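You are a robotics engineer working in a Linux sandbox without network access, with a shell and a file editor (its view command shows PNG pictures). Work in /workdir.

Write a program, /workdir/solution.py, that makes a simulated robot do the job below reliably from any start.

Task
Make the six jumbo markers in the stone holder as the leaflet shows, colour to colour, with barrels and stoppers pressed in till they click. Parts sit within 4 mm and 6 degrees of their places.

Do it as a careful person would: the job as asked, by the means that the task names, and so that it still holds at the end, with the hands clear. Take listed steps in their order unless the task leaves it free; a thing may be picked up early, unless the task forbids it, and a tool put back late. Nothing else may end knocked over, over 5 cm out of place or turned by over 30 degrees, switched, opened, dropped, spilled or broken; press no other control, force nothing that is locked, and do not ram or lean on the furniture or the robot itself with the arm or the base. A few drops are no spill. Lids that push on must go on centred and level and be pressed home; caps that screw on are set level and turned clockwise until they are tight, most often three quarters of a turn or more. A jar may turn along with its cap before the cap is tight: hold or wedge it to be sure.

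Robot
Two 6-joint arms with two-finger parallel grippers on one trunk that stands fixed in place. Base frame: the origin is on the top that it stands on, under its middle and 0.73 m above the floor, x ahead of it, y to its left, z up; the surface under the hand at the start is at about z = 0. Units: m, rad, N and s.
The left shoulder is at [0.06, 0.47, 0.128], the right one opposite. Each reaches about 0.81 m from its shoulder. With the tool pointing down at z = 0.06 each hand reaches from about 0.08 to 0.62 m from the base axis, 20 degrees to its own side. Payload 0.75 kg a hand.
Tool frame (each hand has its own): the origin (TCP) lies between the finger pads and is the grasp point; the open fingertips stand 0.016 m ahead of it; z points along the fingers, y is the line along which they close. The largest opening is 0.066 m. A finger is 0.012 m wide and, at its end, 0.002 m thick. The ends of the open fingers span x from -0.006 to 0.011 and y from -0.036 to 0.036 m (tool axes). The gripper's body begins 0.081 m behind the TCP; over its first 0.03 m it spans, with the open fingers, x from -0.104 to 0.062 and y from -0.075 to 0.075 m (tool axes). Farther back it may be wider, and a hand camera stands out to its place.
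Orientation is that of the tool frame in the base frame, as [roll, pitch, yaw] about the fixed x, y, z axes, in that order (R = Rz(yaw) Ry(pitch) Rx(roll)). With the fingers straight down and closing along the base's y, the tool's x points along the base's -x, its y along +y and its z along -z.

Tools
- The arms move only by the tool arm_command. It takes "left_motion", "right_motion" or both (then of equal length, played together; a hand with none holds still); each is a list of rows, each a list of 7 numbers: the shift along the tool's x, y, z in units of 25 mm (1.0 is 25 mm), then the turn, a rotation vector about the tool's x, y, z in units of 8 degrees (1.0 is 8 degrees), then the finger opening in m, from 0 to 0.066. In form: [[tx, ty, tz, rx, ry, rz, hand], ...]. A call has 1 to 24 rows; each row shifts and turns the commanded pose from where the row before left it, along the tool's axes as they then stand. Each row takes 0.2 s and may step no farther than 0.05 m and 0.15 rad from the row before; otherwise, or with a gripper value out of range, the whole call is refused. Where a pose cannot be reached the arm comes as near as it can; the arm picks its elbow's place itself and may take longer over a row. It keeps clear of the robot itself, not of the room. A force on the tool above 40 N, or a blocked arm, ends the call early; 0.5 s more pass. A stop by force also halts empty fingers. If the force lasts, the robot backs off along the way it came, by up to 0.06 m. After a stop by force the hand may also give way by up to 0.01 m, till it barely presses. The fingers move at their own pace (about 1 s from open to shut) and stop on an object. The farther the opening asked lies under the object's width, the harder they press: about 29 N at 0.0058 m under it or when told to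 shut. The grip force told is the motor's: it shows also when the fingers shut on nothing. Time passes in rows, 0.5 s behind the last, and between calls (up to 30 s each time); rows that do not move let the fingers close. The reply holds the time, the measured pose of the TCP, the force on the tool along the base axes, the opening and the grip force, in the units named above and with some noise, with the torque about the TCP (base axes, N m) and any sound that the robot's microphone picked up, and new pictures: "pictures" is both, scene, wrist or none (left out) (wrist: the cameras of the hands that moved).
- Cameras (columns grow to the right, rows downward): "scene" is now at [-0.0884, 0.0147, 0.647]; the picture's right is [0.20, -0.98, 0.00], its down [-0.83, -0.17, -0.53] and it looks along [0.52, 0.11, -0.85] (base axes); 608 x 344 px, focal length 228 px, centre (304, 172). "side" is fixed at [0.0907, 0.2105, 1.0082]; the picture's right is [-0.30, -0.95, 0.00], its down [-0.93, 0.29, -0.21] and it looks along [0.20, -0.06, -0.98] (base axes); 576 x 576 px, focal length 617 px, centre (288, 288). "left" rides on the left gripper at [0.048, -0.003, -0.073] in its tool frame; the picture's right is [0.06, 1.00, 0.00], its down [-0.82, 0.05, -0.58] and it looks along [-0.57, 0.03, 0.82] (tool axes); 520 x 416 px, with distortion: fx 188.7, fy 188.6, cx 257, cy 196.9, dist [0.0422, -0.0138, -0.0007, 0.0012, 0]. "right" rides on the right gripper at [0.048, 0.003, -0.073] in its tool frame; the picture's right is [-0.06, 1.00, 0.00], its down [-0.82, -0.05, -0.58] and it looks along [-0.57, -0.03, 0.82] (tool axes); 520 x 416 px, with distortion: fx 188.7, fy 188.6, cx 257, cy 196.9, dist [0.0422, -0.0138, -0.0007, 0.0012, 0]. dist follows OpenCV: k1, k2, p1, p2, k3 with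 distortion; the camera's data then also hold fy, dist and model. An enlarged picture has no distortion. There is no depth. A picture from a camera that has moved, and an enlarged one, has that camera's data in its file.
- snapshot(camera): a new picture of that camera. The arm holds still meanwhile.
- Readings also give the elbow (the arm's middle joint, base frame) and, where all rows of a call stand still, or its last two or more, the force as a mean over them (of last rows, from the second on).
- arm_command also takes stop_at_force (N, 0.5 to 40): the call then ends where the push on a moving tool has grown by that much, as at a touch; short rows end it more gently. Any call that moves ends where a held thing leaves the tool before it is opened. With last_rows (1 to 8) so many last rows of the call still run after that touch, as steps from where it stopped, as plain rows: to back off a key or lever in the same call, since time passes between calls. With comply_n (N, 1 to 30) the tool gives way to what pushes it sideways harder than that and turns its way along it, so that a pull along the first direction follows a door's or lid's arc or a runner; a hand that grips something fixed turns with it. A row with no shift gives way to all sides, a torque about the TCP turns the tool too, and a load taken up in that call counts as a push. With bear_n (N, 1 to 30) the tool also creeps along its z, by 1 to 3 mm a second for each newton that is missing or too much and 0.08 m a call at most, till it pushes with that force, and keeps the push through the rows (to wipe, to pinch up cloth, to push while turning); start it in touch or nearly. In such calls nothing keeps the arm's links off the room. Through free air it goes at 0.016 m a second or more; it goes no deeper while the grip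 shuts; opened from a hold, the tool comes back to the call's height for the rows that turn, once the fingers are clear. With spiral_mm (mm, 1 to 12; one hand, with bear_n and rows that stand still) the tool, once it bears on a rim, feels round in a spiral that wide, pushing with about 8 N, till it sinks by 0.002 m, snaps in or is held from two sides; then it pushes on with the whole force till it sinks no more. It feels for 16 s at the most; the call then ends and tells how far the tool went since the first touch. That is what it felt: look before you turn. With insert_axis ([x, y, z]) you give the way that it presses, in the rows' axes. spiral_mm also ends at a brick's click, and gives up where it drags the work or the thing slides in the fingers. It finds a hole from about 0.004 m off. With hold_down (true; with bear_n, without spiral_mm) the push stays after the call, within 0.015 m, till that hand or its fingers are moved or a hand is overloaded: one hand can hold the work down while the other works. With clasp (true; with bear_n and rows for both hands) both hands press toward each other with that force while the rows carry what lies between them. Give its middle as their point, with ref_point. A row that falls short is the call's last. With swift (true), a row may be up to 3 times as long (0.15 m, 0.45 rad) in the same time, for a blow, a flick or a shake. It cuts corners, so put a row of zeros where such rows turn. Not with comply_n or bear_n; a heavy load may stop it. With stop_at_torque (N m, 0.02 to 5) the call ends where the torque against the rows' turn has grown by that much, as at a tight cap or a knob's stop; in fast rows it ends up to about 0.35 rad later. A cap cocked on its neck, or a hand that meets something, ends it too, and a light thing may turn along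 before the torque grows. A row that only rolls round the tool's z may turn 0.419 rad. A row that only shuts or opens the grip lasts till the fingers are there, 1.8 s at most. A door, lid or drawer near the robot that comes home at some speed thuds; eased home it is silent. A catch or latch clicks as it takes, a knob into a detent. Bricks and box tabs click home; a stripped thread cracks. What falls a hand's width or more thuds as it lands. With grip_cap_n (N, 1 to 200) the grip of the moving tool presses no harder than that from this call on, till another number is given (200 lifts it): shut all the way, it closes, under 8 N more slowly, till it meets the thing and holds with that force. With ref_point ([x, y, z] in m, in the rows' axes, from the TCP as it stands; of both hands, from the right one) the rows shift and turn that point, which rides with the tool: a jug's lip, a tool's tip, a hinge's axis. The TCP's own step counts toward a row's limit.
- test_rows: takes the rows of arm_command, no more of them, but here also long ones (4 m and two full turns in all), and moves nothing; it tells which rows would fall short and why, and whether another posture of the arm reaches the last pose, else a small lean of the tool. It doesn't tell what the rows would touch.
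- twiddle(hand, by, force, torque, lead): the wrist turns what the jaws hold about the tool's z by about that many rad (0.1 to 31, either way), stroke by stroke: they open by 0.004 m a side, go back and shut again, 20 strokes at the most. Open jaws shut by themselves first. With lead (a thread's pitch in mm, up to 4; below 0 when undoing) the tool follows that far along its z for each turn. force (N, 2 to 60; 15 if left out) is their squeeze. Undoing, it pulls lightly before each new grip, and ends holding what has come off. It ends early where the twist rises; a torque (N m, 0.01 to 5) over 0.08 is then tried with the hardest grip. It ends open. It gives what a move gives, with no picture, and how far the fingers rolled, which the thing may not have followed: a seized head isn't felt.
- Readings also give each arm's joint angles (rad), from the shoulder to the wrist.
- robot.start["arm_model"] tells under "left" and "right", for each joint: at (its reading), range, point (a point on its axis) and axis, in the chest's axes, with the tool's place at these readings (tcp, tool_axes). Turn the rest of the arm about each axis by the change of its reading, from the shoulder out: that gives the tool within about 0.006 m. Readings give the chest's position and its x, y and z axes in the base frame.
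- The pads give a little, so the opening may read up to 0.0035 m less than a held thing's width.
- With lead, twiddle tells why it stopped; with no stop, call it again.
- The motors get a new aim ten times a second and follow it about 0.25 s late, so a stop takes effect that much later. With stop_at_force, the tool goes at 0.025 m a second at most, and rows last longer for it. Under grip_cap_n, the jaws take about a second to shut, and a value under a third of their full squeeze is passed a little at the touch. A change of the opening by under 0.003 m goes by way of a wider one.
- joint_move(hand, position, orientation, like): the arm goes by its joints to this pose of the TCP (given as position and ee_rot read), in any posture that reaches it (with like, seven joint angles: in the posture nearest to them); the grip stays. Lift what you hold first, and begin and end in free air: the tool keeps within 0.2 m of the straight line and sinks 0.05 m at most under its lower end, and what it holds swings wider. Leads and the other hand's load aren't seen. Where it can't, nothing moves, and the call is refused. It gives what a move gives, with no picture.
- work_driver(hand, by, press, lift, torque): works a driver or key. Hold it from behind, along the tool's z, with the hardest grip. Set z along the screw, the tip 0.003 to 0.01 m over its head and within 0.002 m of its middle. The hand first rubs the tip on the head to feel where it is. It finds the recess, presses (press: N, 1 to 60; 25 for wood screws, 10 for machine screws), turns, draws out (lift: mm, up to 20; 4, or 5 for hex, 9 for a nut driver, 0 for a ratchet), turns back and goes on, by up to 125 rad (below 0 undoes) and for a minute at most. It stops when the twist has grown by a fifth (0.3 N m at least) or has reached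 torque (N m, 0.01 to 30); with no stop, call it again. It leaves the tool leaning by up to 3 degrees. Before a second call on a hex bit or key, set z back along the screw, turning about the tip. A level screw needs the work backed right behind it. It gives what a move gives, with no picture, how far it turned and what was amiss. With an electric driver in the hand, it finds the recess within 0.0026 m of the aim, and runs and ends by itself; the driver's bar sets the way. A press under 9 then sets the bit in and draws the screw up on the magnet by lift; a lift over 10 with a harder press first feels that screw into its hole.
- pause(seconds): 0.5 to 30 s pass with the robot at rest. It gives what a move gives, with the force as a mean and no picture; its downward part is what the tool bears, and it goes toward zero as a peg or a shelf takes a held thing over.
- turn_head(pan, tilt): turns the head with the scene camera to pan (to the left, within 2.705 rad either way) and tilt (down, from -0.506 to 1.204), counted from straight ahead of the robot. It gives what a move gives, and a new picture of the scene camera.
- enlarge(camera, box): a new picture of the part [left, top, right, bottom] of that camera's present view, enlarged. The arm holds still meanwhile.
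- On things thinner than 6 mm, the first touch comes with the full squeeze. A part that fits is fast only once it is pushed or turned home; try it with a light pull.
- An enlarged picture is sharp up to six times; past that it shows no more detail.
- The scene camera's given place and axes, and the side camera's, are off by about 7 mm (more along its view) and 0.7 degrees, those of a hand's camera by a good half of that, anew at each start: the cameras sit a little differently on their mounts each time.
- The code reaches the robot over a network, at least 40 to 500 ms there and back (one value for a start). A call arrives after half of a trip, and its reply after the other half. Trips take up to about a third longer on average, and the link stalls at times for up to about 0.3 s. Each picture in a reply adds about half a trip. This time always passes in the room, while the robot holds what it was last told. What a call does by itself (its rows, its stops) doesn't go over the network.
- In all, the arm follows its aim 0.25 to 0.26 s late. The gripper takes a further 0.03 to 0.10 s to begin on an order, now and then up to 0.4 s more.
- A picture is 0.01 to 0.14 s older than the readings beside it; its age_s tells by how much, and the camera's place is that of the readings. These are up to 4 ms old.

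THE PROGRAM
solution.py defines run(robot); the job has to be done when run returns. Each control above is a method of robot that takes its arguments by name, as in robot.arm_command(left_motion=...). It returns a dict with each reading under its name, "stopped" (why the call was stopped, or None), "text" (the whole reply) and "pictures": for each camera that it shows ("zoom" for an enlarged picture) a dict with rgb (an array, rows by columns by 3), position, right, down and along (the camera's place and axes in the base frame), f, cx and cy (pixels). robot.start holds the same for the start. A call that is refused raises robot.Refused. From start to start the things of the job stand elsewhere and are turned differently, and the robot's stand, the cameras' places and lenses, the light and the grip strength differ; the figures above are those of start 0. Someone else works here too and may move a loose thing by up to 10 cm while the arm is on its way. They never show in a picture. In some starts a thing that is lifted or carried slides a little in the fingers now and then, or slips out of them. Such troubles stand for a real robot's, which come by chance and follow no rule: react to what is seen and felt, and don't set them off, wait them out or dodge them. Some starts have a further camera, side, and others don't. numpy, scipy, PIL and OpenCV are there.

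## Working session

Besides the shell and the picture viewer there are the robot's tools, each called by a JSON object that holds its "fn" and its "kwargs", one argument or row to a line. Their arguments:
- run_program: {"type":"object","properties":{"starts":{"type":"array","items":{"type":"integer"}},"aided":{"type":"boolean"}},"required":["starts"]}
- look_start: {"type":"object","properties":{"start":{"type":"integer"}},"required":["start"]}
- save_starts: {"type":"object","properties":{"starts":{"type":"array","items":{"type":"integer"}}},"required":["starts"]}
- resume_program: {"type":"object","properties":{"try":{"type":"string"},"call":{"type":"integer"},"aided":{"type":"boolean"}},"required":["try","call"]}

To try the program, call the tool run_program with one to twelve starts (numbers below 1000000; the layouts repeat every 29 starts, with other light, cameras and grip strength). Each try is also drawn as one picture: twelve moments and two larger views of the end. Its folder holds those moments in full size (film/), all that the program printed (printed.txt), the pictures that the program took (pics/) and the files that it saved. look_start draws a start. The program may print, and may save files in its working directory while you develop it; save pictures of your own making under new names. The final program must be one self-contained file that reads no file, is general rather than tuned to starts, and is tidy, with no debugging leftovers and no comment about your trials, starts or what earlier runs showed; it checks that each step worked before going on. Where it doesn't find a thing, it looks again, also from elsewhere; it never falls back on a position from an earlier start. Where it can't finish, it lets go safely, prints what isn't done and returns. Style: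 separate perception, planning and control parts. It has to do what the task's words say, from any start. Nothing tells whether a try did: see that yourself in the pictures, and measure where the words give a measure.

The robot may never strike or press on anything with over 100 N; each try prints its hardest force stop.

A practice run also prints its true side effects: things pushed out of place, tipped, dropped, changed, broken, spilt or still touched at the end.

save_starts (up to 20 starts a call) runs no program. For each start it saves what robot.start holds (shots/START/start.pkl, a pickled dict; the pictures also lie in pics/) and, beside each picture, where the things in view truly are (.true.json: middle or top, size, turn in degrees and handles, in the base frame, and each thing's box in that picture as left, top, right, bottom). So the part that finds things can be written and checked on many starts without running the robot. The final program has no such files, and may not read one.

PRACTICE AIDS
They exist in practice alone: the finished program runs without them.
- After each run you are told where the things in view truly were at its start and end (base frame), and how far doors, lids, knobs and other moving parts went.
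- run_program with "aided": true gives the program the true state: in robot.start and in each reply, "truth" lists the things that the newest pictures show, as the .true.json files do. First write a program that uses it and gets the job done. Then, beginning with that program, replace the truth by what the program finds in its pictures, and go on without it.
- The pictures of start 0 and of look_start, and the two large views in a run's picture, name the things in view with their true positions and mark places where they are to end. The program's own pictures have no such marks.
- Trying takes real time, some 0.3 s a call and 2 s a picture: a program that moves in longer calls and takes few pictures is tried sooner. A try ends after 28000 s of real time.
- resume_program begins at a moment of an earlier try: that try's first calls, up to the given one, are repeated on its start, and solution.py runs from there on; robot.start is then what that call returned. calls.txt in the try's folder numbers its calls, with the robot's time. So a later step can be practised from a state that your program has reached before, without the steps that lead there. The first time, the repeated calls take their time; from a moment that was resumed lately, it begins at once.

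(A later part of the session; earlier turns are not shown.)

```bash
cd /workdir; python3 dev/summ.py $(ls runs | grep ^028) | grep -vE '^   (barr|ink)' | sed 's/ z1[0-9.]*//g' | cut -c1-330
```

```text
028_start2037
   stop re:s d9 f7 r1 | or:s d9 f6 | ye:s d9 f6 r1 | gr:s d10 f4 | bl:s d9 f4 r1 | pu:s d9 f2
    #318 relay red ink; #385 REPLAN put; #776 TROUBLE the right hand met something on its way down 
028_start2039
   stop re:s d9 f6 | or:s d9 f2 r1 | ye:s d9 f3 r2 | gr:s d9 f3 | bl:s d9 f16 r1 | pu:s d9 f3 r2
    #846 relay purple stopper; #898 REPLAN put; #898 relay purple stopper; #905 REPLAN put; #905 relay purple stopper; #908 REPLAN put; #908 relay purple stopper; #911 REPLAN put; #911 relay purple stopper
028_start2040
   stop re:s d8 f4 r1 | or:s d9 f2 r1 | ye:s d9 f6 | gr:s d8 f4 | bl:s d9 f21 | pu:s d8 f23 r1
    
028_start2041
   stop re:s d8 f5 | or:s d9 f3 | ye:s d10 f2 r1 | gr:s d8 f2 r1 | bl:s d9 f3 r1 | pu:s d9 f4 r1
    
028_start2044
   stop re:s d9 f14 r1 | or:s d8 f4 r1 | ye:s d10 f4 r1 | gr:s d8 f5 r1 | bl:s d8 f6 | pu: d9 f27 | pu:s d8 f6 r1
    #793 relay blue stopper; #861 REPLAN put; #882 REPLAN put; #912 REPLAN put; #939 REPLAN put; #939 relay blue stopper; #1016 relay purple stopper; #1086 REPLAN put; #1108 REPLAN put; #1136 REPLAN put; #1147 REPLAN put; #1147 relay purple stopper; #1186 relay purple stopper
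028_start2045
   stop re:s d9 f6 | or:s d9 f4 | ye:s d9 f5 | gr:s d8 f3 | bl:s d9 f1 | pu:s d8 f2
    #328 relay red ink; #423 relay orange ink; #466 relay orange ink
028_start2046
   stop re:sPsPs d8 f15 | or:s d9 f4 | ye:s d9 f3 | gr:s d9 f3 r1 | bl:s d9 f3 | pu:s d10 f5 r1
    #611 REPLAN put; #611 TROUBLE the right arm stopped: out of reach ; #614 TROUBLE the right arm stopped: out of reach ; #617 TROUBLE the right arm stopped: out of reach 
028_start2048
   stop re:s d9 f3 r2 | or:s d9 f4 | ye:s d9 f7 r1 | gr:s d9 f7 | bl:s d8 f3 | pu:s d8 f5
    #820 relay purple stopper
028_start2049
   stop re:s d9 f4 | or:s d10 f7 | ye:s d9 f1 | gr:s d9 f2 | bl:s d9 f4 | pu:s d9 f7
    #807 relay purple stopper
028_start2054
   stop re:s d8 f6 | or:s d9 f5 | ye:s d10 f4 | gr:s d9 f2 | bl:s d8 f10 | pu:s d8 f6
    #663 relay orange stopper; #825 relay blue stopper
028_start2055
   stop re:s d9 f9 | or:s d9 f4 | ye:s d10 f5 | gr:s d8 f4 | bl:s d9 f5 | pu:s d8 f4
    #328 relay red ink; #422 relay orange ink
028_start2061
   stop re:s d9 f5 | or:s d9 f3 r1 | ye:s d9 f5 | gr:s d9 f5 | bl:s d8 f2 | pu:s d9 f5
    
```

```bash
cd /workdir; ls; ls runs | tail -15; wc -l src/*.py solution.py; cat dev/build.sh
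```

```text
__pycache__
dev
old
pics
runs
shots
solution.py
src
start0
027_start2033
027_start2036
027_start2039
028_start2037
028_start2039
028_start2040
028_start2041
028_start2044
028_start2045
028_start2046
028_start2048
028_start2049
028_start2054
028_start2055
028_start2061
   102 src/a_geom.py
   232 src/b_model.py
   392 src/c_vision.py
   250 src/d1_survey.py
   189 src/d2_eye.py
   367 src/e_plan.py
   140 src/f_arm.py
   274 src/g_hand.py
   178 src/h_job.py
  2205 solution.py
  4329 total
#!/bin/bash
# usage: build.sh        -> final program (DEV lines stripped);  build.sh dev [extra files] -> with tracing
cd /workdir
if [ "$1" = dev ]; then shift; cat src/*.py dev/dbg.py "$@" > solution.py; else cat src/*.py | grep -v '# DEV$' > solution.py; fi
python3 -m py_compile solution.py && wc -l solution.py
```

```bash
cd /workdir; export OMP_NUM_THREADS=1 OPENBLAS_NUM_THREADS=1; python3 dev/summ.py $(ls runs | grep ^028); ls runs/028_start2044 | head; ls runs/028_start2044/pics | wc -l
```

```text
028_start2037
   barr re:s d31 f15 z140.7 | or:s d29 f9 z140.9 | ye:s d31 f14 z141.1 | gr:s d31 f10 z140.8 | bl:s d30 f9 z140.8 | pu:s d31 f12 z140.6
   ink re: d37 f1 z140.5 | or: d35 f1 z140.8 | ye: d37 f0 z141.2 | gr: d35 f1 z140.4 | bl: d38 f1 z140.9 | pu: d35 f1 z140.7
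   stop re:s d9 f7 z152.5 r1 | or:s d9 f6 z152.5 | ye:s d9 f6 z152.4 r1 | gr:s d10 f4 z152.4 | bl:s d9 f4 z153.0 r1 | pu:s d9 f2 z152.6
    #318 relay red ink; #385 REPLAN put; #776 TROUBLE the right hand met something on its way down 
028_start2039
   barr re:s d30 f8 z140.7 | or:s d31 f11 z140.7 | ye:s d30 f9 z140.8 | gr:s d30 f8 z140.7 | bl:s d31 f12 z140.7 | pu:s d31 f9 z140.8
   ink re: d36 f0 z140.7 | or: d36 f1 z140.9 | ye: d33 f1 z140.7 | gr: d37 f1 z140.2 | bl: d33 f0 z140.5 | pu: d34 f1 z140.6
   stop re:s d9 f6 z152.8 | or:s d9 f2 z153.1 r1 | ye:s d9 f3 z152.4 r2 | gr:s d9 f3 z152.2 | bl:s d9 f16 z152.6 r1 | pu:s d9 f3 z153.0 r2
    #846 relay purple stopper; #898 REPLAN put; #898 relay purple stopper; #905 REPLAN put; #905 relay purple stopper; #908 REPLAN put; #908 relay purple stopper; #911 REPLAN put; #911 relay purple stopper
028_start2040
   barr re:s d31 f12 z140.5 | or:s d31 f13 z140.8 | ye:s d30 f14 z141.0 | gr:s d31 f16 z140.5 | bl:s d31 f14 z140.8 | pu:s d31 f13 z140.7
   ink re: d35 f1 z140.4 | or: d36 f1 z140.7 | ye: d33 f0 z141.2 | gr: d36 f0 z140.3 | bl: d35 f1 z140.4 | pu: d38 f1 z140.2
   stop re:s d8 f4 z153.0 r1 | or:s d9 f2 z152.4 r1 | ye:s d9 f6 z153.1 | gr:s d8 f4 z152.4 | bl:s d9 f21 z151.8 | pu:s d8 f23 z151.8 r1
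    
028_start2041
   barr re:s d30 f7 z140.8 | or:s d31 f11 z140.7 | ye:s d31 f12 z140.7 | gr:s d31 f13 z140.4 | bl:s d31 f14 z140.8 | pu:s d31 f11 z140.6
   ink re: d35 f0 z140.9 | or: d33 f0 z140.8 | ye: d37 f1 z140.8 | gr: d36 f1 z140.2 | bl: d37 f1 z140.5 | pu: d34 f1 z140.5
   stop re:s d8 f5 z152.8 | or:s d9 f3 z152.5 | ye:s d10 f2 z152.4 r1 | gr:s d8 f2 z151.8 r1 | bl:s d9 f3 z152.3 r1 | pu:s d9 f4 z152.4 r1
    
028_start2044
   barr re:s d31 f14 z140.4 | or:s d31 f9 z141.0 | ye:s d30 f11 z140.8 | gr:s d31 f10 z140.4 | bl:s d31 f13 z140.6 | pu:s d31 f14 z140.5
   ink re: d33 f2 z140.4 | or: d38 f2 z140.7 | ye: d38 f1 z141.0 | gr: d33 f1 z139.8 | bl: d36 f1 z140.2 | pu: d34 f1 z140.5
   stop re:s d9 f14 z152.4 r1 | or:s d8 f4 z152.3 r1 | ye:s d10 f4 z152.4 r1 | gr:s d8 f5 z151.3 r1 | bl:s d8 f6 z152.0 | pu: d9 f27 z153.2 | pu:s d8 f6 z151.6 r1
    #793 relay blue stopper; #861 REPLAN put; #882 REPLAN put; #912 REPLAN put; #939 REPLAN put; #939 relay blue stopper; #1016 relay purple stopper; #1086 REPLAN put; #1108 REPLAN put; #1136 REPLAN put; #1147 REPLAN put; #1147 relay purple stopper; #1186 relay purple stopper
028_start2045
   barr re:s d29 f8 z140.6 | or:s d31 f13 z140.6 | ye:s d30 f8 z141.0 r1 | gr:s d30 f13 z140.8 | bl:s d29 f8 z140.8 | pu:s d30 f8 z140.8
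   ink re: d35 f1 z140.7 | or: d37 f0 z140.7 | ye: d36 f1 z141.2 | gr: d33 f0 z140.7 | bl: d34 f1 z140.6 | pu: d36 f1 z140.8
   stop re:s d9 f6 z152.5 | or:s d9 f4 z152.6 | ye:s d9 f5 z152.8 | gr:s d8 f3 z152.3 | bl:s d9 f1 z152.2 | pu:s d8 f2 z152.9
    #328 relay red ink; #423 relay orange ink; #466 relay orange ink
028_start2046
   barr re:s d31 f11 z140.7 | or:s d31 f12 z140.8 | ye:s d31 f14 z140.9 | gr:s d31 f13 z140.7 | bl:s d30 f14 z140.8 | pu:s d30 f7 z140.8
   ink re: d38 f0 z140.6 | or: d36 f1 z140.8 | ye: d37 f1 z141.0 | gr: d37 f1 z140.8 r1 | bl: d37 f1 z140.6 | pu: d35 f1 z140.7
   stop re:sPsPs d8 f15 z152.4 | or:s d9 f4 z152.4 | ye:s d9 f3 z153.1 | gr:s d9 f3 z152.7 r1 | bl:s d9 f3 z152.5 | pu:s d10 f5 z152.2 r1
    #611 REPLAN put; #611 TROUBLE the right arm stopped: out of reach ; #614 TROUBLE the right arm stopped: out of reach ; #617 TROUBLE the right arm stopped: out of reach 
028_start2048
   barr re:s d31 f11 z140.6 | or:s d30 f11 z140.6 | ye:s d30 f8 z140.8 | gr:s d30 f10 z140.6 | bl:s d31 f7 z140.5 | pu:s d31 f7 z140.5
   ink re: d36 f0 z141.2 | or: d38 f1 z141.1 | ye: d36 f0 z141.0 | gr: d34 f0 z140.5 | bl: d34 f2 z140.3 | pu: d37 f1 z140.5
   stop re:s d9 f3 z152.6 r2 | or:s d9 f4 z152.7 | ye:s d9 f7 z152.8 r1 | gr:s d9 f7 z152.2 | bl:s d8 f3 z152.4 | pu:s d8 f5 z152.4
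    #820 relay purple stopper
028_start2049
   barr re:s d31 f12 z140.7 | or:s d32 f10 z140.9 | ye:s d31 f14 z140.9 | gr:s d31 f10 z140.7 | bl:s d30 f8 z140.8 | pu:s d30 f12 z140.8
   ink re: d34 f1 z140.8 | or: d36 f0 z140.8 | ye: d33 f0 z140.9 | gr: d38 f1 z140.3 | bl: d33 f0 z140.7 | pu: d34 f1 z140.6
   stop re:s d9 f4 z152.5 | or:s d10 f7 z152.6 | ye:s d9 f1 z152.4 | gr:s d9 f2 z152.2 | bl:s d9 f4 z152.6 | pu:s d9 f7 z152.7
    #807 relay purple stopper
028_start2054
   barr re:s d30 f8 z140.6 | or:s d30 f10 z141.0 | ye:s d30 f10 z140.8 | gr:s d31 f12 z140.6 | bl:s d31 f11 z140.8 | pu:s d30 f13 z140.8
   ink re: d34 f0 z140.7 | or: d34 f0 z140.7 r1 | ye: d34 f0 z140.8 | gr: d34 f1 z140.3 | bl: d34 f1 z140.4 | pu: d38 f1 z140.8
   stop re:s d8 f6 z152.5 | or:s d9 f5 z152.4 | ye:s d10 f4 z152.5 | gr:s d9 f2 z151.5 | bl:s d8 f10 z152.2 | pu:s d8 f6 z152.5
    #663 relay orange stopper; #825 relay blue stopper
028_start2055
   barr re:s d31 f10 z140.6 | or:s d32 f10 z140.8 | ye:s d31 f11 z141.0 | gr:s d31 f11 z140.6 | bl:s d31 f11 z140.6 | pu:s d32 f10 z140.5
   ink re: d38 f1 z140.3 | or: d33 f1 z140.5 | ye: d33 f0 z141.0 | gr: d36 f0 z140.3 | bl: d33 f0 z140.5 | pu: d35 f0 z140.5 r1
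   stop re:s d9 f9 z152.5 | or:s d9 f4 z152.3 | ye:s d10 f5 z152.6 | gr:s d8 f4 z151.8 | bl:s d9 f5 z152.3 | pu:s d8 f4 z152.3
    #328 relay red ink; #422 relay orange ink
028_start2061
   barr re:s d31 f14 z140.7 | or:s d31 f13 z140.8 | ye:s d30 f12 z141.0 | gr:s d31 f14 z140.7 | bl:s d31 f9 z140.6 | pu:s d32 f8 z140.5
   ink re: d34 f1 z140.7 r1 | or: d35 f0 z141.1 | ye: d33 f1 z140.8 | gr: d36 f1 z140.1 | bl: d34 f0 z140.3 | pu: d34 f1 z140.4
   stop re:s d9 f5 z152.6 | or:s d9 f3 z152.8 r1 | ye:s d9 f5 z152.7 | gr:s d9 f5 z151.8 | bl:s d8 f2 z152.0 | pu:s d9 f5 z151.4
    
calls.txt
dumps.pkl
film
film.png
pics
printed.txt
solution.py
trace.txt
406
```

```bash
cd /workdir; cat src/g_hand.py src/h_job.py
```

```text
# ======================================================================================
# Control: taking and setting parts by sight and feel
# ======================================================================================

NEAR = 0.008          # the gap at the last look
DRAW = 0.033          # the straight rise that frees a part from its hole
HARDEST_PRESS = 22.0  # N
# How far a hand may be from where it is thought to be: at first, after a move across the table, and after a look.
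UNSURE, FORETOLD, SEEN = 0.04, 0.016, 0.006


class Replan(Exception):
    """A close look or a touch shows that the plan for this move has to be made anew."""


class Hand:
    """An arm with its camera and the part that it holds."""

    def __init__(self, arm, eye, planner):
        self.arm, self.eye, self.planner, self.world = arm, eye, planner, planner.world
        self.side = arm.side
        self.held = self.in_hand = None
        self.tries = 0         # at setting the held part down
        self.parked = self.calibrated = False
        self.oriented = False  # whether the last block that it looked for was in its place
        self.doubt = UNSURE

    # ---------------------------------------------------------------- moving about

    def hull(self):
        hull = gripper_hull(max(self.arm.opening, self.arm.asked_opening))
        return np.vstack([hull, part_hull(self.held.shape, self.in_hand)]) if self.held else hull

    def go(self, grip):
        self.parked = False
        if norm(grip.p - self.arm.grip.p) > 0.12:
            self.doubt = max(self.doubt, FORETOLD)
        self.arm.follow(self.planner.route(self.side, self.arm.grip, grip, self.hull()))

    def go_near(self, grip):
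        self.arm.linkage.expect(grip)
        self.doubt = FORETOLD if self.oriented else UNSURE
        self.go(self.planner.vantage(self.side, grip, self.hull()))

    def park(self, ahead=0.335):
        """Wait at the arm's own side, out of the way of the other arm and of the head's view."""
        if not self.parked:
            if not self.holding() and self.arm.asked_opening == 0.0:
                self.arm.set_opening(self.arm.opening + 0.012)
            self.go_near(Pose((ahead, self.arm.linkage.shoulder[1], 0.25), attitude([np.sin(0.5), 0.0, -np.cos(0.5)])))
            self.parked = True

    def holding(self):
        """Whether the fingers still have the held part between them."""
        if self.held and self.arm.opening < 2 * self.held.shape.radius - 0.006:
            self.held.fall(self.arm.grip.p)
            self.held = None
        return self.held is not None

    def check_hold(self):
        part = self.held
        if not self.holding():
            raise Trouble(f"the {part.name} has left the {self.side} hand")

    # ---------------------------------------------------------------- looking

    def calibrate(self):
        """Find the camera's place by the fingertips, against another background if they do not show well."""
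        for ahead in (0.335, 0.27, 0.4):
            if self.calibrated or self.held:
                return
            self.parked &= ahead == 0.335
            self.park(ahead)
            self.arm.set_opening(FULLY_OPEN)
            self.calibrated = self.eye.calibrate(self.arm.grip, self.arm.opening)

    def look(self, block, settled=False, but=None, insist=True):
        """Take a picture, measure the held part in it, and set the arm's readings right by a block if that shows."""
        look = self.eye.look(self.world, self.arm.grip, self.arm.opening)
        dump_look(self, look, block, self.doubt, settled)  # DEV
        if self.held:
            self.check_hold()
            in_hand = look.measure_held(self.held, self.in_hand, settled)
            if in_hand is None:
                raise Replan
            self.in_hand = in_hand
        if block and look.locate(block, self.doubt, but):
            self.arm.linkage.correct(self.arm.tool, look.grip, look.located)
            self.oriented, self.doubt = True, SEEN
            note("  offset", self.side, self.arm.linkage.offset * 1000, np.degrees(rotvec_of(self.arm.linkage.grip_in_tool.R)))  # DEV
        elif block and look.should_show(block):
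            self.oriented = False
            if insist:
                raise Trouble(f"the {block.name} is not where it was")
        return look

    def look_from(self, spot, distance):
        """A look down at a spot with open fingers."""
        self.arm.asked_opening = FULLY_OPEN
        self.go_near(self.planner.pointing_at(self.side, spot, distance, 0.2))
        return self.look(self.world.block_beside(spot), insist=False)

    def refind(self, part, first=False):
        """Bring a part's pose up to date with a look; a loose one is sought farther if need be."""
        look = self.look(part.block or self.world.block_beside(part.pose.p))
        if part.block:
            pose = look.measure(part, self.doubt)
        else:
            pose = (not first and look.measure(part, self.doubt, least_share=0.8)) or look.search(part, part.pose.p)
        if not pose:
            part.doubt_place()
            raise Trouble(f"the {part.name} is not where it was")
        if part.shape is STOPPER and not part.block:
            pose = look.rested(part.shape, pose)
        error = (part.pose(part.shape.tip / 2) - pose(part.shape.tip / 2)) * LEVEL
        if not look.located and norm(error) < self.doubt:  # the part is then the best landmark for what stands beside it
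            self.arm.linkage.offset += error
            self.doubt, pose = SEEN, pose.shifted(error)
        part.put(pose, part.block, part.hole)

    # ---------------------------------------------------------------- taking

    def take(self, part, grip):
        """Take a part by this grip pose and draw it out of its hole."""
        arm, shape, planned = self.arm, part.shape, part.pose
        lift = clearing_lift(shape, planned, grip.inverse() @ planned)

        def goal(gap=-lift):
            pose = part.pose
            if angle_between(pose.axis, planned.axis) > 0.25 or norm(pose.p - planned.p) > 0.025:
                raise Replan
            swing = np.eye(3) if part.upright else turn_onto(planned.axis, pose.axis)
            return grip.turned(swing, planned.p).shifted(pose.p - planned.p + (lift + gap) * UP)

        if not (self.oriented or part.block):
            self.look_from(self.world.block_beside(planned.p, np.inf).pose.p, 0.2)
        arm.asked_opening = working_opening(shape)
        self.go_near(goal(HOVER))
        self.refind(part, first=True)
        self.go(goal(HOVER - 0.006))
        self.refind(part)
        if not part.block:
            (grip, room), planned = self.planner.eased(self.side, part, goal()), part.pose
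            if room < least_room(part) - 0.001:
                raise Replan
        arm.lower(goal(NEAR - 0.006), PINCH, 0.003)
        self.refind(part)
        arm.lower(goal(), PINCH, 0.0025, short=0.004)
        arm.set_opening(0.0)
        if abs(arm.opening - 2 * shape.radius + 0.0015) > 0.003:
            arm.set_opening(working_opening(shape))
            raise Trouble(f"the fingers did not close on the {part.name}")
        found = arm.grip.inverse() @ part.pose
        self.held, self.in_hand, self.tries = part, Pose(found.p * (1, 0, 1), attitude(unit(found.axis * (1, 0, 1)))), 0
        note("  took", part.name, found.p * 1000, np.degrees(slant_of(found)), found.axis)  # DEV
        by_block = self.world.block_beside(part.pose.p, 0.03)
        part.put(None)
        if by_block:
            arm.draw_up(DRAW)

    # ---------------------------------------------------------------- setting

    def put(self, grip, seat):
        """Set the held part into a seat, with the hand turned about as in this grip pose."""
        arm, part = self.arm, self.held
        arm.sounds, part.clicked = [], False

        def goal(gap):
            pose = self.world.final_seat(part).pose if seat.host else seat.pose
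            swing = turn_onto(grip.R @ self.in_hand.axis, pose.axis)
            if norm(rotvec_of(swing)) > 0.2:
                raise Replan
            R = swing @ grip.R
            return Pose(pose.p - R @ self.in_hand.p + (seat.depth + gap) * (pose.axis if seat.depth else UP), R)

        def sight(settled=False):
            look = self.look(seat.block, settled)
            if look.located and seat.host and seat.host.shape is BARREL:
                seat.host.put(look.measure(seat.host, 0.003) or seat.host.pose, seat.block, seat.hole)

        self.go_near(goal(HOVER).shifted(-0.05 * grip.axis * LEVEL))  # from farther back, more of the block shows
        self.look(seat.block)
        self.go(goal(HOVER))
        sight()
        if not seat.depth:
            arm.lower(goal(0.012), PINCH, 0.004)
            arm.touch_down(0.03, 0.002, 2.5)
            return self.settle_in(seat)
        if self.doubt > SEEN:
            raise Replan
        arm.lower(goal(NEAR), self.in_hand(part.shape.tip), 0.002)
        sight(settled=True)
        arm.lower(goal(0.0015), self.in_hand(part.shape.tip), 0.0008 if part.shape is STOPPER else 0.0015)
        start = goal(0.0) @ self.in_hand
        if self.click_in(start, seat) if part.shape.clicks and seat.host else self.insert(start, seat):
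            self.settle_in(seat)
        else:
            arm.draw_up(DRAW)

    def insert(self, start, seat, to_click=False):
        """Lead the held part down from the mouth of its hole, where it has the start pose; whether it arrives.

        The soft joints give way under the push, which each step makes up for.
        """
        arm, shape = self.arm, self.held.shape
        pinch, lead, facing = -pinch_of(self.in_hand) * UP, arm.lead(), arm.grip.R
        for _ in range(40):
            self.check_hold()
            pose = arm.grip @ self.in_hand
            depth = (start.p - pose.p) @ start.axis
            note("  depth", round(depth * 1000, 1), "push", round(arm.push, 1), "tip", (pose(shape.tip) - start(shape.tip)) * 1000, "top", (pose.p - start.p) * 1000)  # DEV
            allowed = HARDEST_PRESS if to_click and depth > 0.5 * seat.depth else TOUCH
            if arm.clicked or arm.push > allowed or depth > seat.depth + (0.008 if to_click else -0.003):
                break
            steered = shape.tip + (pinch - shape.tip) * np.clip(depth / 0.015, 0.0, 1.0)
            sideways = (start(steered - depth * UP) - pose(steered)) * LEVEL
            step, pressing = 0.003 if shape is STOPPER or depth < 0.002 else 0.005, arm.push > 2.5
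            lead = lead if pressing else arm.lead()
            arm.nudge((0.9 if pressing else 0.5) * sideways - step * start.axis,
                      0.8 * pressing * rotvec_of(facing @ arm.grip.R.T), PINCH)
        arrived = arm.clicked or depth > seat.depth - 0.004
        arm.relax(lead)
        return arrived

    def click_in(self, start, seat):
        """Like insert, but press on for a click, and again if there is none or it comes undone as the hand relaxes."""
        for _ in range(3):
            if not self.insert(start, seat, to_click=True):
                return False
            if self.arm.clicked:
                break
        return True

    def release(self, lift):
        """Open the fingers and rise."""
        shape, self.held = self.held.shape, None
        self.arm.set_opening(working_opening(shape))
        self.arm.shift(lift * UP)

    def settle_in(self, seat):
        """Let go of the held part in its seat, rise and see that it is there."""
        part, shape, host = self.held, self.held.shape, seat.host
        self.check_hold()
        if host and shape is CORE:
            part.fitted = True
        elif host:
            part.put(host.pose.shifted((FITTED_TOP[shape] - FITTED_TOP[host.shape]) * host.pose.axis), seat.block, seat.hole)
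        elif seat.block:
            part.stand_in(seat.block, seat.hole, RACKED_TOP[shape])
        else:
            part.put(seat.pose)
        self.release(clearing_lift(shape, seat.pose, self.in_hand) + 0.03)
        if not host:
            return
        look = self.look(seat.block, but=part)
        topmost = host if shape is CORE else part
        pose = look.measure(topmost, SEEN)
        if not pose or (shape is CORE and not look.shows_bore(host)):
            part.lose(seat.pose.p)
            raise Trouble(f"the {part.name} does not show in its place")
        topmost.put(pose, seat.block, seat.hole)
        note("  SEATED", part.name, topmost.local.p * 1000, topmost.local.axis)  # DEV

    def lay_down(self):
        """Set the held part on the table by feel alone."""
        part = self.held
        spot = min(self.planner.free_spots(part), key=lambda spot: norm(spot - self.arm.linkage.shoulder),
                   default=self.arm.grip.p * LEVEL)
        self.go_near(self.planner.pointing_at(self.side, spot + (part.shape.length + 0.02) * UP, 0.0, 0.6))
        self.arm.touch_down(self.arm.grip.p[2] + 0.01, 0.005, 3.0)
        part.fall(spot)
        self.release(0.06)


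# ======================================================================================
# Control: the whole job
# ======================================================================================

STEPS_PER_PART = 24
SEARCHES_PER_PART = 2


class Job:
    """Makes the markers part by part, and looks at the whole table anew after anything untoward."""

    def __init__(self, robot):
        self.robot, self.world = robot, World()
        arms = [Arm(robot, side) for side in ("left", "right")]
        self.planner = Planner(self.world, {arm.side: arm.linkage for arm in arms})
        self.hands = {arm.side: Hand(arm, Eye(robot, arm.side), self.planner) for arm in arms}
        self.surveyed = False  # whether the last survey can still be trusted

    def use(self, side):
        for hand in self.hands.values():
            if hand.side != side:
                hand.park()
        return self.hands[side]

    # ---------------------------------------------------------------- finding out

    def survey(self):
        for hand in sorted(self.hands.values(), key=lambda hand: hand.parked):
            hand.park()
            hand.calibrate()
        held = [hand.held for hand in self.hands.values() if hand.holding()]
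        missed = [self.world.holder, *self.world.racks.values()]
        for view in overviews(self.robot):
            dump_survey(self, view)  # DEV
            missed = Survey(self.world, view, view.stated).update(missed, held)
            if not missed:
                break
        if self.world.holder in missed:
            raise Trouble("the holder is not in sight")
        self.surveyed = True

    def look_at(self, spot, distance):
        return self.use(self.planner.nearer_side(spot)).look_from(spot, distance)

    def seek(self, part):
        """Look with the hands' cameras for a part that the head does not see: in its marker, its rack and all over."""
        host, rack_seats = self.world.host(part), self.world.rack_seats(part)
        note("SEEK", part.name, part.last_seen)  # DEV
        look = self.look_at(host.pose.p, part.shape.length / 2 + 0.03)
        if not look.shows_bore(host):
            part.put(*look.search_seats(part, [self.world.final_seat(part)]))
        elif part.shape is CORE:
            part.fitted = look.shows_core(host)
        if rack_seats and not (part.fitted or part.local):
            look = self.look_at(np.mean([seat.pose.p for seat in rack_seats], axis=0), 0.1)
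            part.put(*look.search_seats(part, rack_seats))
        for tried, spot in enumerate(self.planner.search_spots(part)):
            if part.fitted or part.local:
                break
            part.put(self.look_at(spot, 0.18).search(part, None if tried else spot))
        if not (part.fitted or part.local):
            part.vain_searches += 1
            raise Trouble(f"the {part.name} is nowhere in sight")

    def heed_sounds(self, part):
        """A barrel or stopper in its seat is only fitted if the last thing heard of it was its click."""
        for hand in self.hands.values():
            if hand.arm.sounds:
                part.clicked, hand.arm.sounds = hand.arm.clicked, []
        if part.shape.clicks and part.block is self.world.holder:
            part.fitted = part.clicked
            note("CLICKS", part.name, part.fitted)  # DEV

    # ---------------------------------------------------------------- moving parts

    def move(self, part):
        """Take a part and bring it into its marker, or to where the next move can."""
        move = self.planner.plan(part)
        if not move:
            print(f"there is no way to take the {part.name} where it seems to be; looking again")
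            note("NOWAY", part.name, part.pose.p, part.pose.axis)  # DEV
            self.surveyed = not part.block  # a loose part is then sought from close by
            part.doubt_place()
            return
        note("TAKE", part.name, move.side, round(move.cost, 1), part.pose.p, part.pose.axis)  # DEV
        hand = self.use(move.side)
        try:
            hand.take(part, move.grip)
        except Trouble:
            part.failed_takes += (move,)
            raise
        self.carry(hand, move.seat)

    def carry(self, hand, seat):
        """Bring the held part into a seat, or if that keeps failing, set it down somewhere."""
        part = hand.held
        while hand.held and hand.tries < 7:
            hand.tries += 1
            move = self.planner.plan_held(hand.side, part, hand.in_hand, [seat]) if seat and hand.tries <= 4 else None
            if not move:
                for seats in self.planner.interim_seats(part):
                    move = move or self.planner.plan_held(hand.side, part, hand.in_hand, seats)
            if not move:
                break
            note("PUT", part.name, hand.side, round(move.cost, 1), "final" if move.seat.host else move.seat.pose.p)  # DEV
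            try:
                with suppress(Replan):
                    hand.put(move.grip, move.seat)
            finally:
                if hand.held:
                    note("REPLAN put")  # DEV
                    part.failed_puts += (move,)
        if hand.held:
            hand.lay_down()
            self.surveyed = False

    def clear_hands(self):
        """Set down what is still held, and take both hands away from the work."""
        for hand in sorted(self.hands.values(), key=lambda hand: hand.parked):
            for attempt in range(3):
                with suppress(Exception):
                    if hand.holding() and attempt == 0:
                        self.carry(hand, None)
                    if hand.holding():
                        hand.lay_down()
                    hand.park()

    # ---------------------------------------------------------------- the steps in their order

    def advance(self, part):
        """Do the next thing that brings a part nearer to its place."""
        if not self.surveyed:
            self.survey()
        hand = next((hand for hand in self.hands.values() if hand.holding()), None)
        if hand:
            self.carry(hand, self.world.final_seat(part) if hand.held is part else None)
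        elif part.local:
            self.move(part)
        else:
            self.seek(part)

    def fit(self, part):
        part.vain_searches = 0
        for _ in range(STEPS_PER_PART):
            try:
                with suppress(Replan):
                    self.advance(part)
            except Exception as mishap:  # whatever it was, the way on is to look again
                note("TROUBLE", mishap, "" if isinstance(mishap, Trouble) else traceback.format_exc())  # DEV
                print(f"{mishap}; looking again")
                dev_limit()  # DEV
                self.surveyed = False
            self.heed_sounds(part)
            if part.fitted or part.vain_searches == SEARCHES_PER_PART:
                return

    def work(self):
        for shape in (BARREL, CORE, STOPPER):
            self.surveyed = False
            for colour in 2 * list(range(len(COLOURS))):  # a part that has failed gets a second turn
                part = self.world.parts[shape, colour]
                if self.world.is_due(part):
                    self.fit(part)

    def report(self):
        missing = [part.name for part in self.world.parts.values() if not part.fitted]
        print("Not fitted: " + ", ".join(missing) if missing else "All six markers are made.")


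def run(robot):
    robot = watched(robot)  # DEV
    job = Job(robot)
    try:
        job.work()
    finally:
        job.clear_hands()
        saveall()  # DEV
        job.report()
```

```bash
cd /workdir; cat dev/ev.sh; echo; cat dev/tr.sh; echo; cat dev/see.py; echo; cat dev/zoomheld.py; echo; cat dev/heldstats.py
```

```text
#!/bin/bash
# ev.sh run first count : events with call numbers
awk '/^ +\[[lr] #/{split($2,a,"#"); c=a[2]} /^  LOOK|^SURVEY/{c=substr($2,2)} /^(TAKE|PUT|DROPPED|TROUBLE|REPLAN|SEEK|NOWAY|  took|  SEATED)/{print c, $0}' /workdir/runs/$1/trace.txt | sed 's/np.float64//g; s/\([0-9]\.[0-9][0-9]\)[0-9]*/\1/g; s/  */ /g' | cut -c1-105 | awk -v f=$2 '$1>=f' | head -${3:-40}

#!/bin/bash
# tr.sh run pattern before after
grep -v '   loose' /workdir/runs/$1/trace.txt | grep -B${3:-10} -A${4:-0} -m${5:-9} "$2" | sed 's/np.float64//g' | cut -c1-175

exec(open('/workdir/dev/rp.py').read())
# usage: see.py cols scale run:call ...
ims=[]
for a in sys.argv[3:]:
    run,call=a.split(':'); call=int(call); d=dump(run,call)
    if d['kind']=='look': ims.append((overlay(pic(run,call)['rgb'],[f for f in d['fits'] if f[0]==call]),a))
    else:
        d,w,v=resurvey(run,call); nxt=dumps(run)[dumps(run).index(d)+1:]
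        ims.append((world_overlay(v,load_world(nxt[0]['world']) if nxt else w),a))
sheet(ims,int(sys.argv[1]),'/tmp/see.png',float(sys.argv[2]))

exec(open('/workdir/dev/rp.py').read())
ims=[]
for a in sys.argv[1:]:
    run,call=a.split(':'); call=int(call); d=dump(run,call); rgb=pic(run,call)['rgb']
    k=3; im=overlay(np.clip(rgb*1.3,0,255).astype(np.uint8),[f for f in d['fits'] if f[0]==call],k)
    ims.append((im[0:340*k,170*k:350*k],a))
sheet(ims,len(ims),'/tmp/see.png')

import sys,os,numpy as np
np.set_printoptions(precision=2,suppress=True)
for batch in sys.argv[1:]:
    S={}; low=[]
    for run in sorted(os.listdir('runs')):
        if run[:3]!=batch: continue
        n=0
        for l in open(f'runs/{run}/trace.txt'):
            if l.startswith('PUT'): n=0
            if l.startswith('  LOOK'): call=l.split()[1]
            if 'held kept' in l and 'stopper' in l:
                w=l.split(); n+=1
                if n<=2:
                    S.setdefault(w[2],[]).append(float(w[5]))
                    if float(w[5])<0.6: low.append(f'{run[9:]}{call}{w[2][:2]}:{w[5]}')
    print(batch,{k:np.percentile(v,[0,10,50]) for k,v in S.items()}); print('  ',' '.join(low))
```

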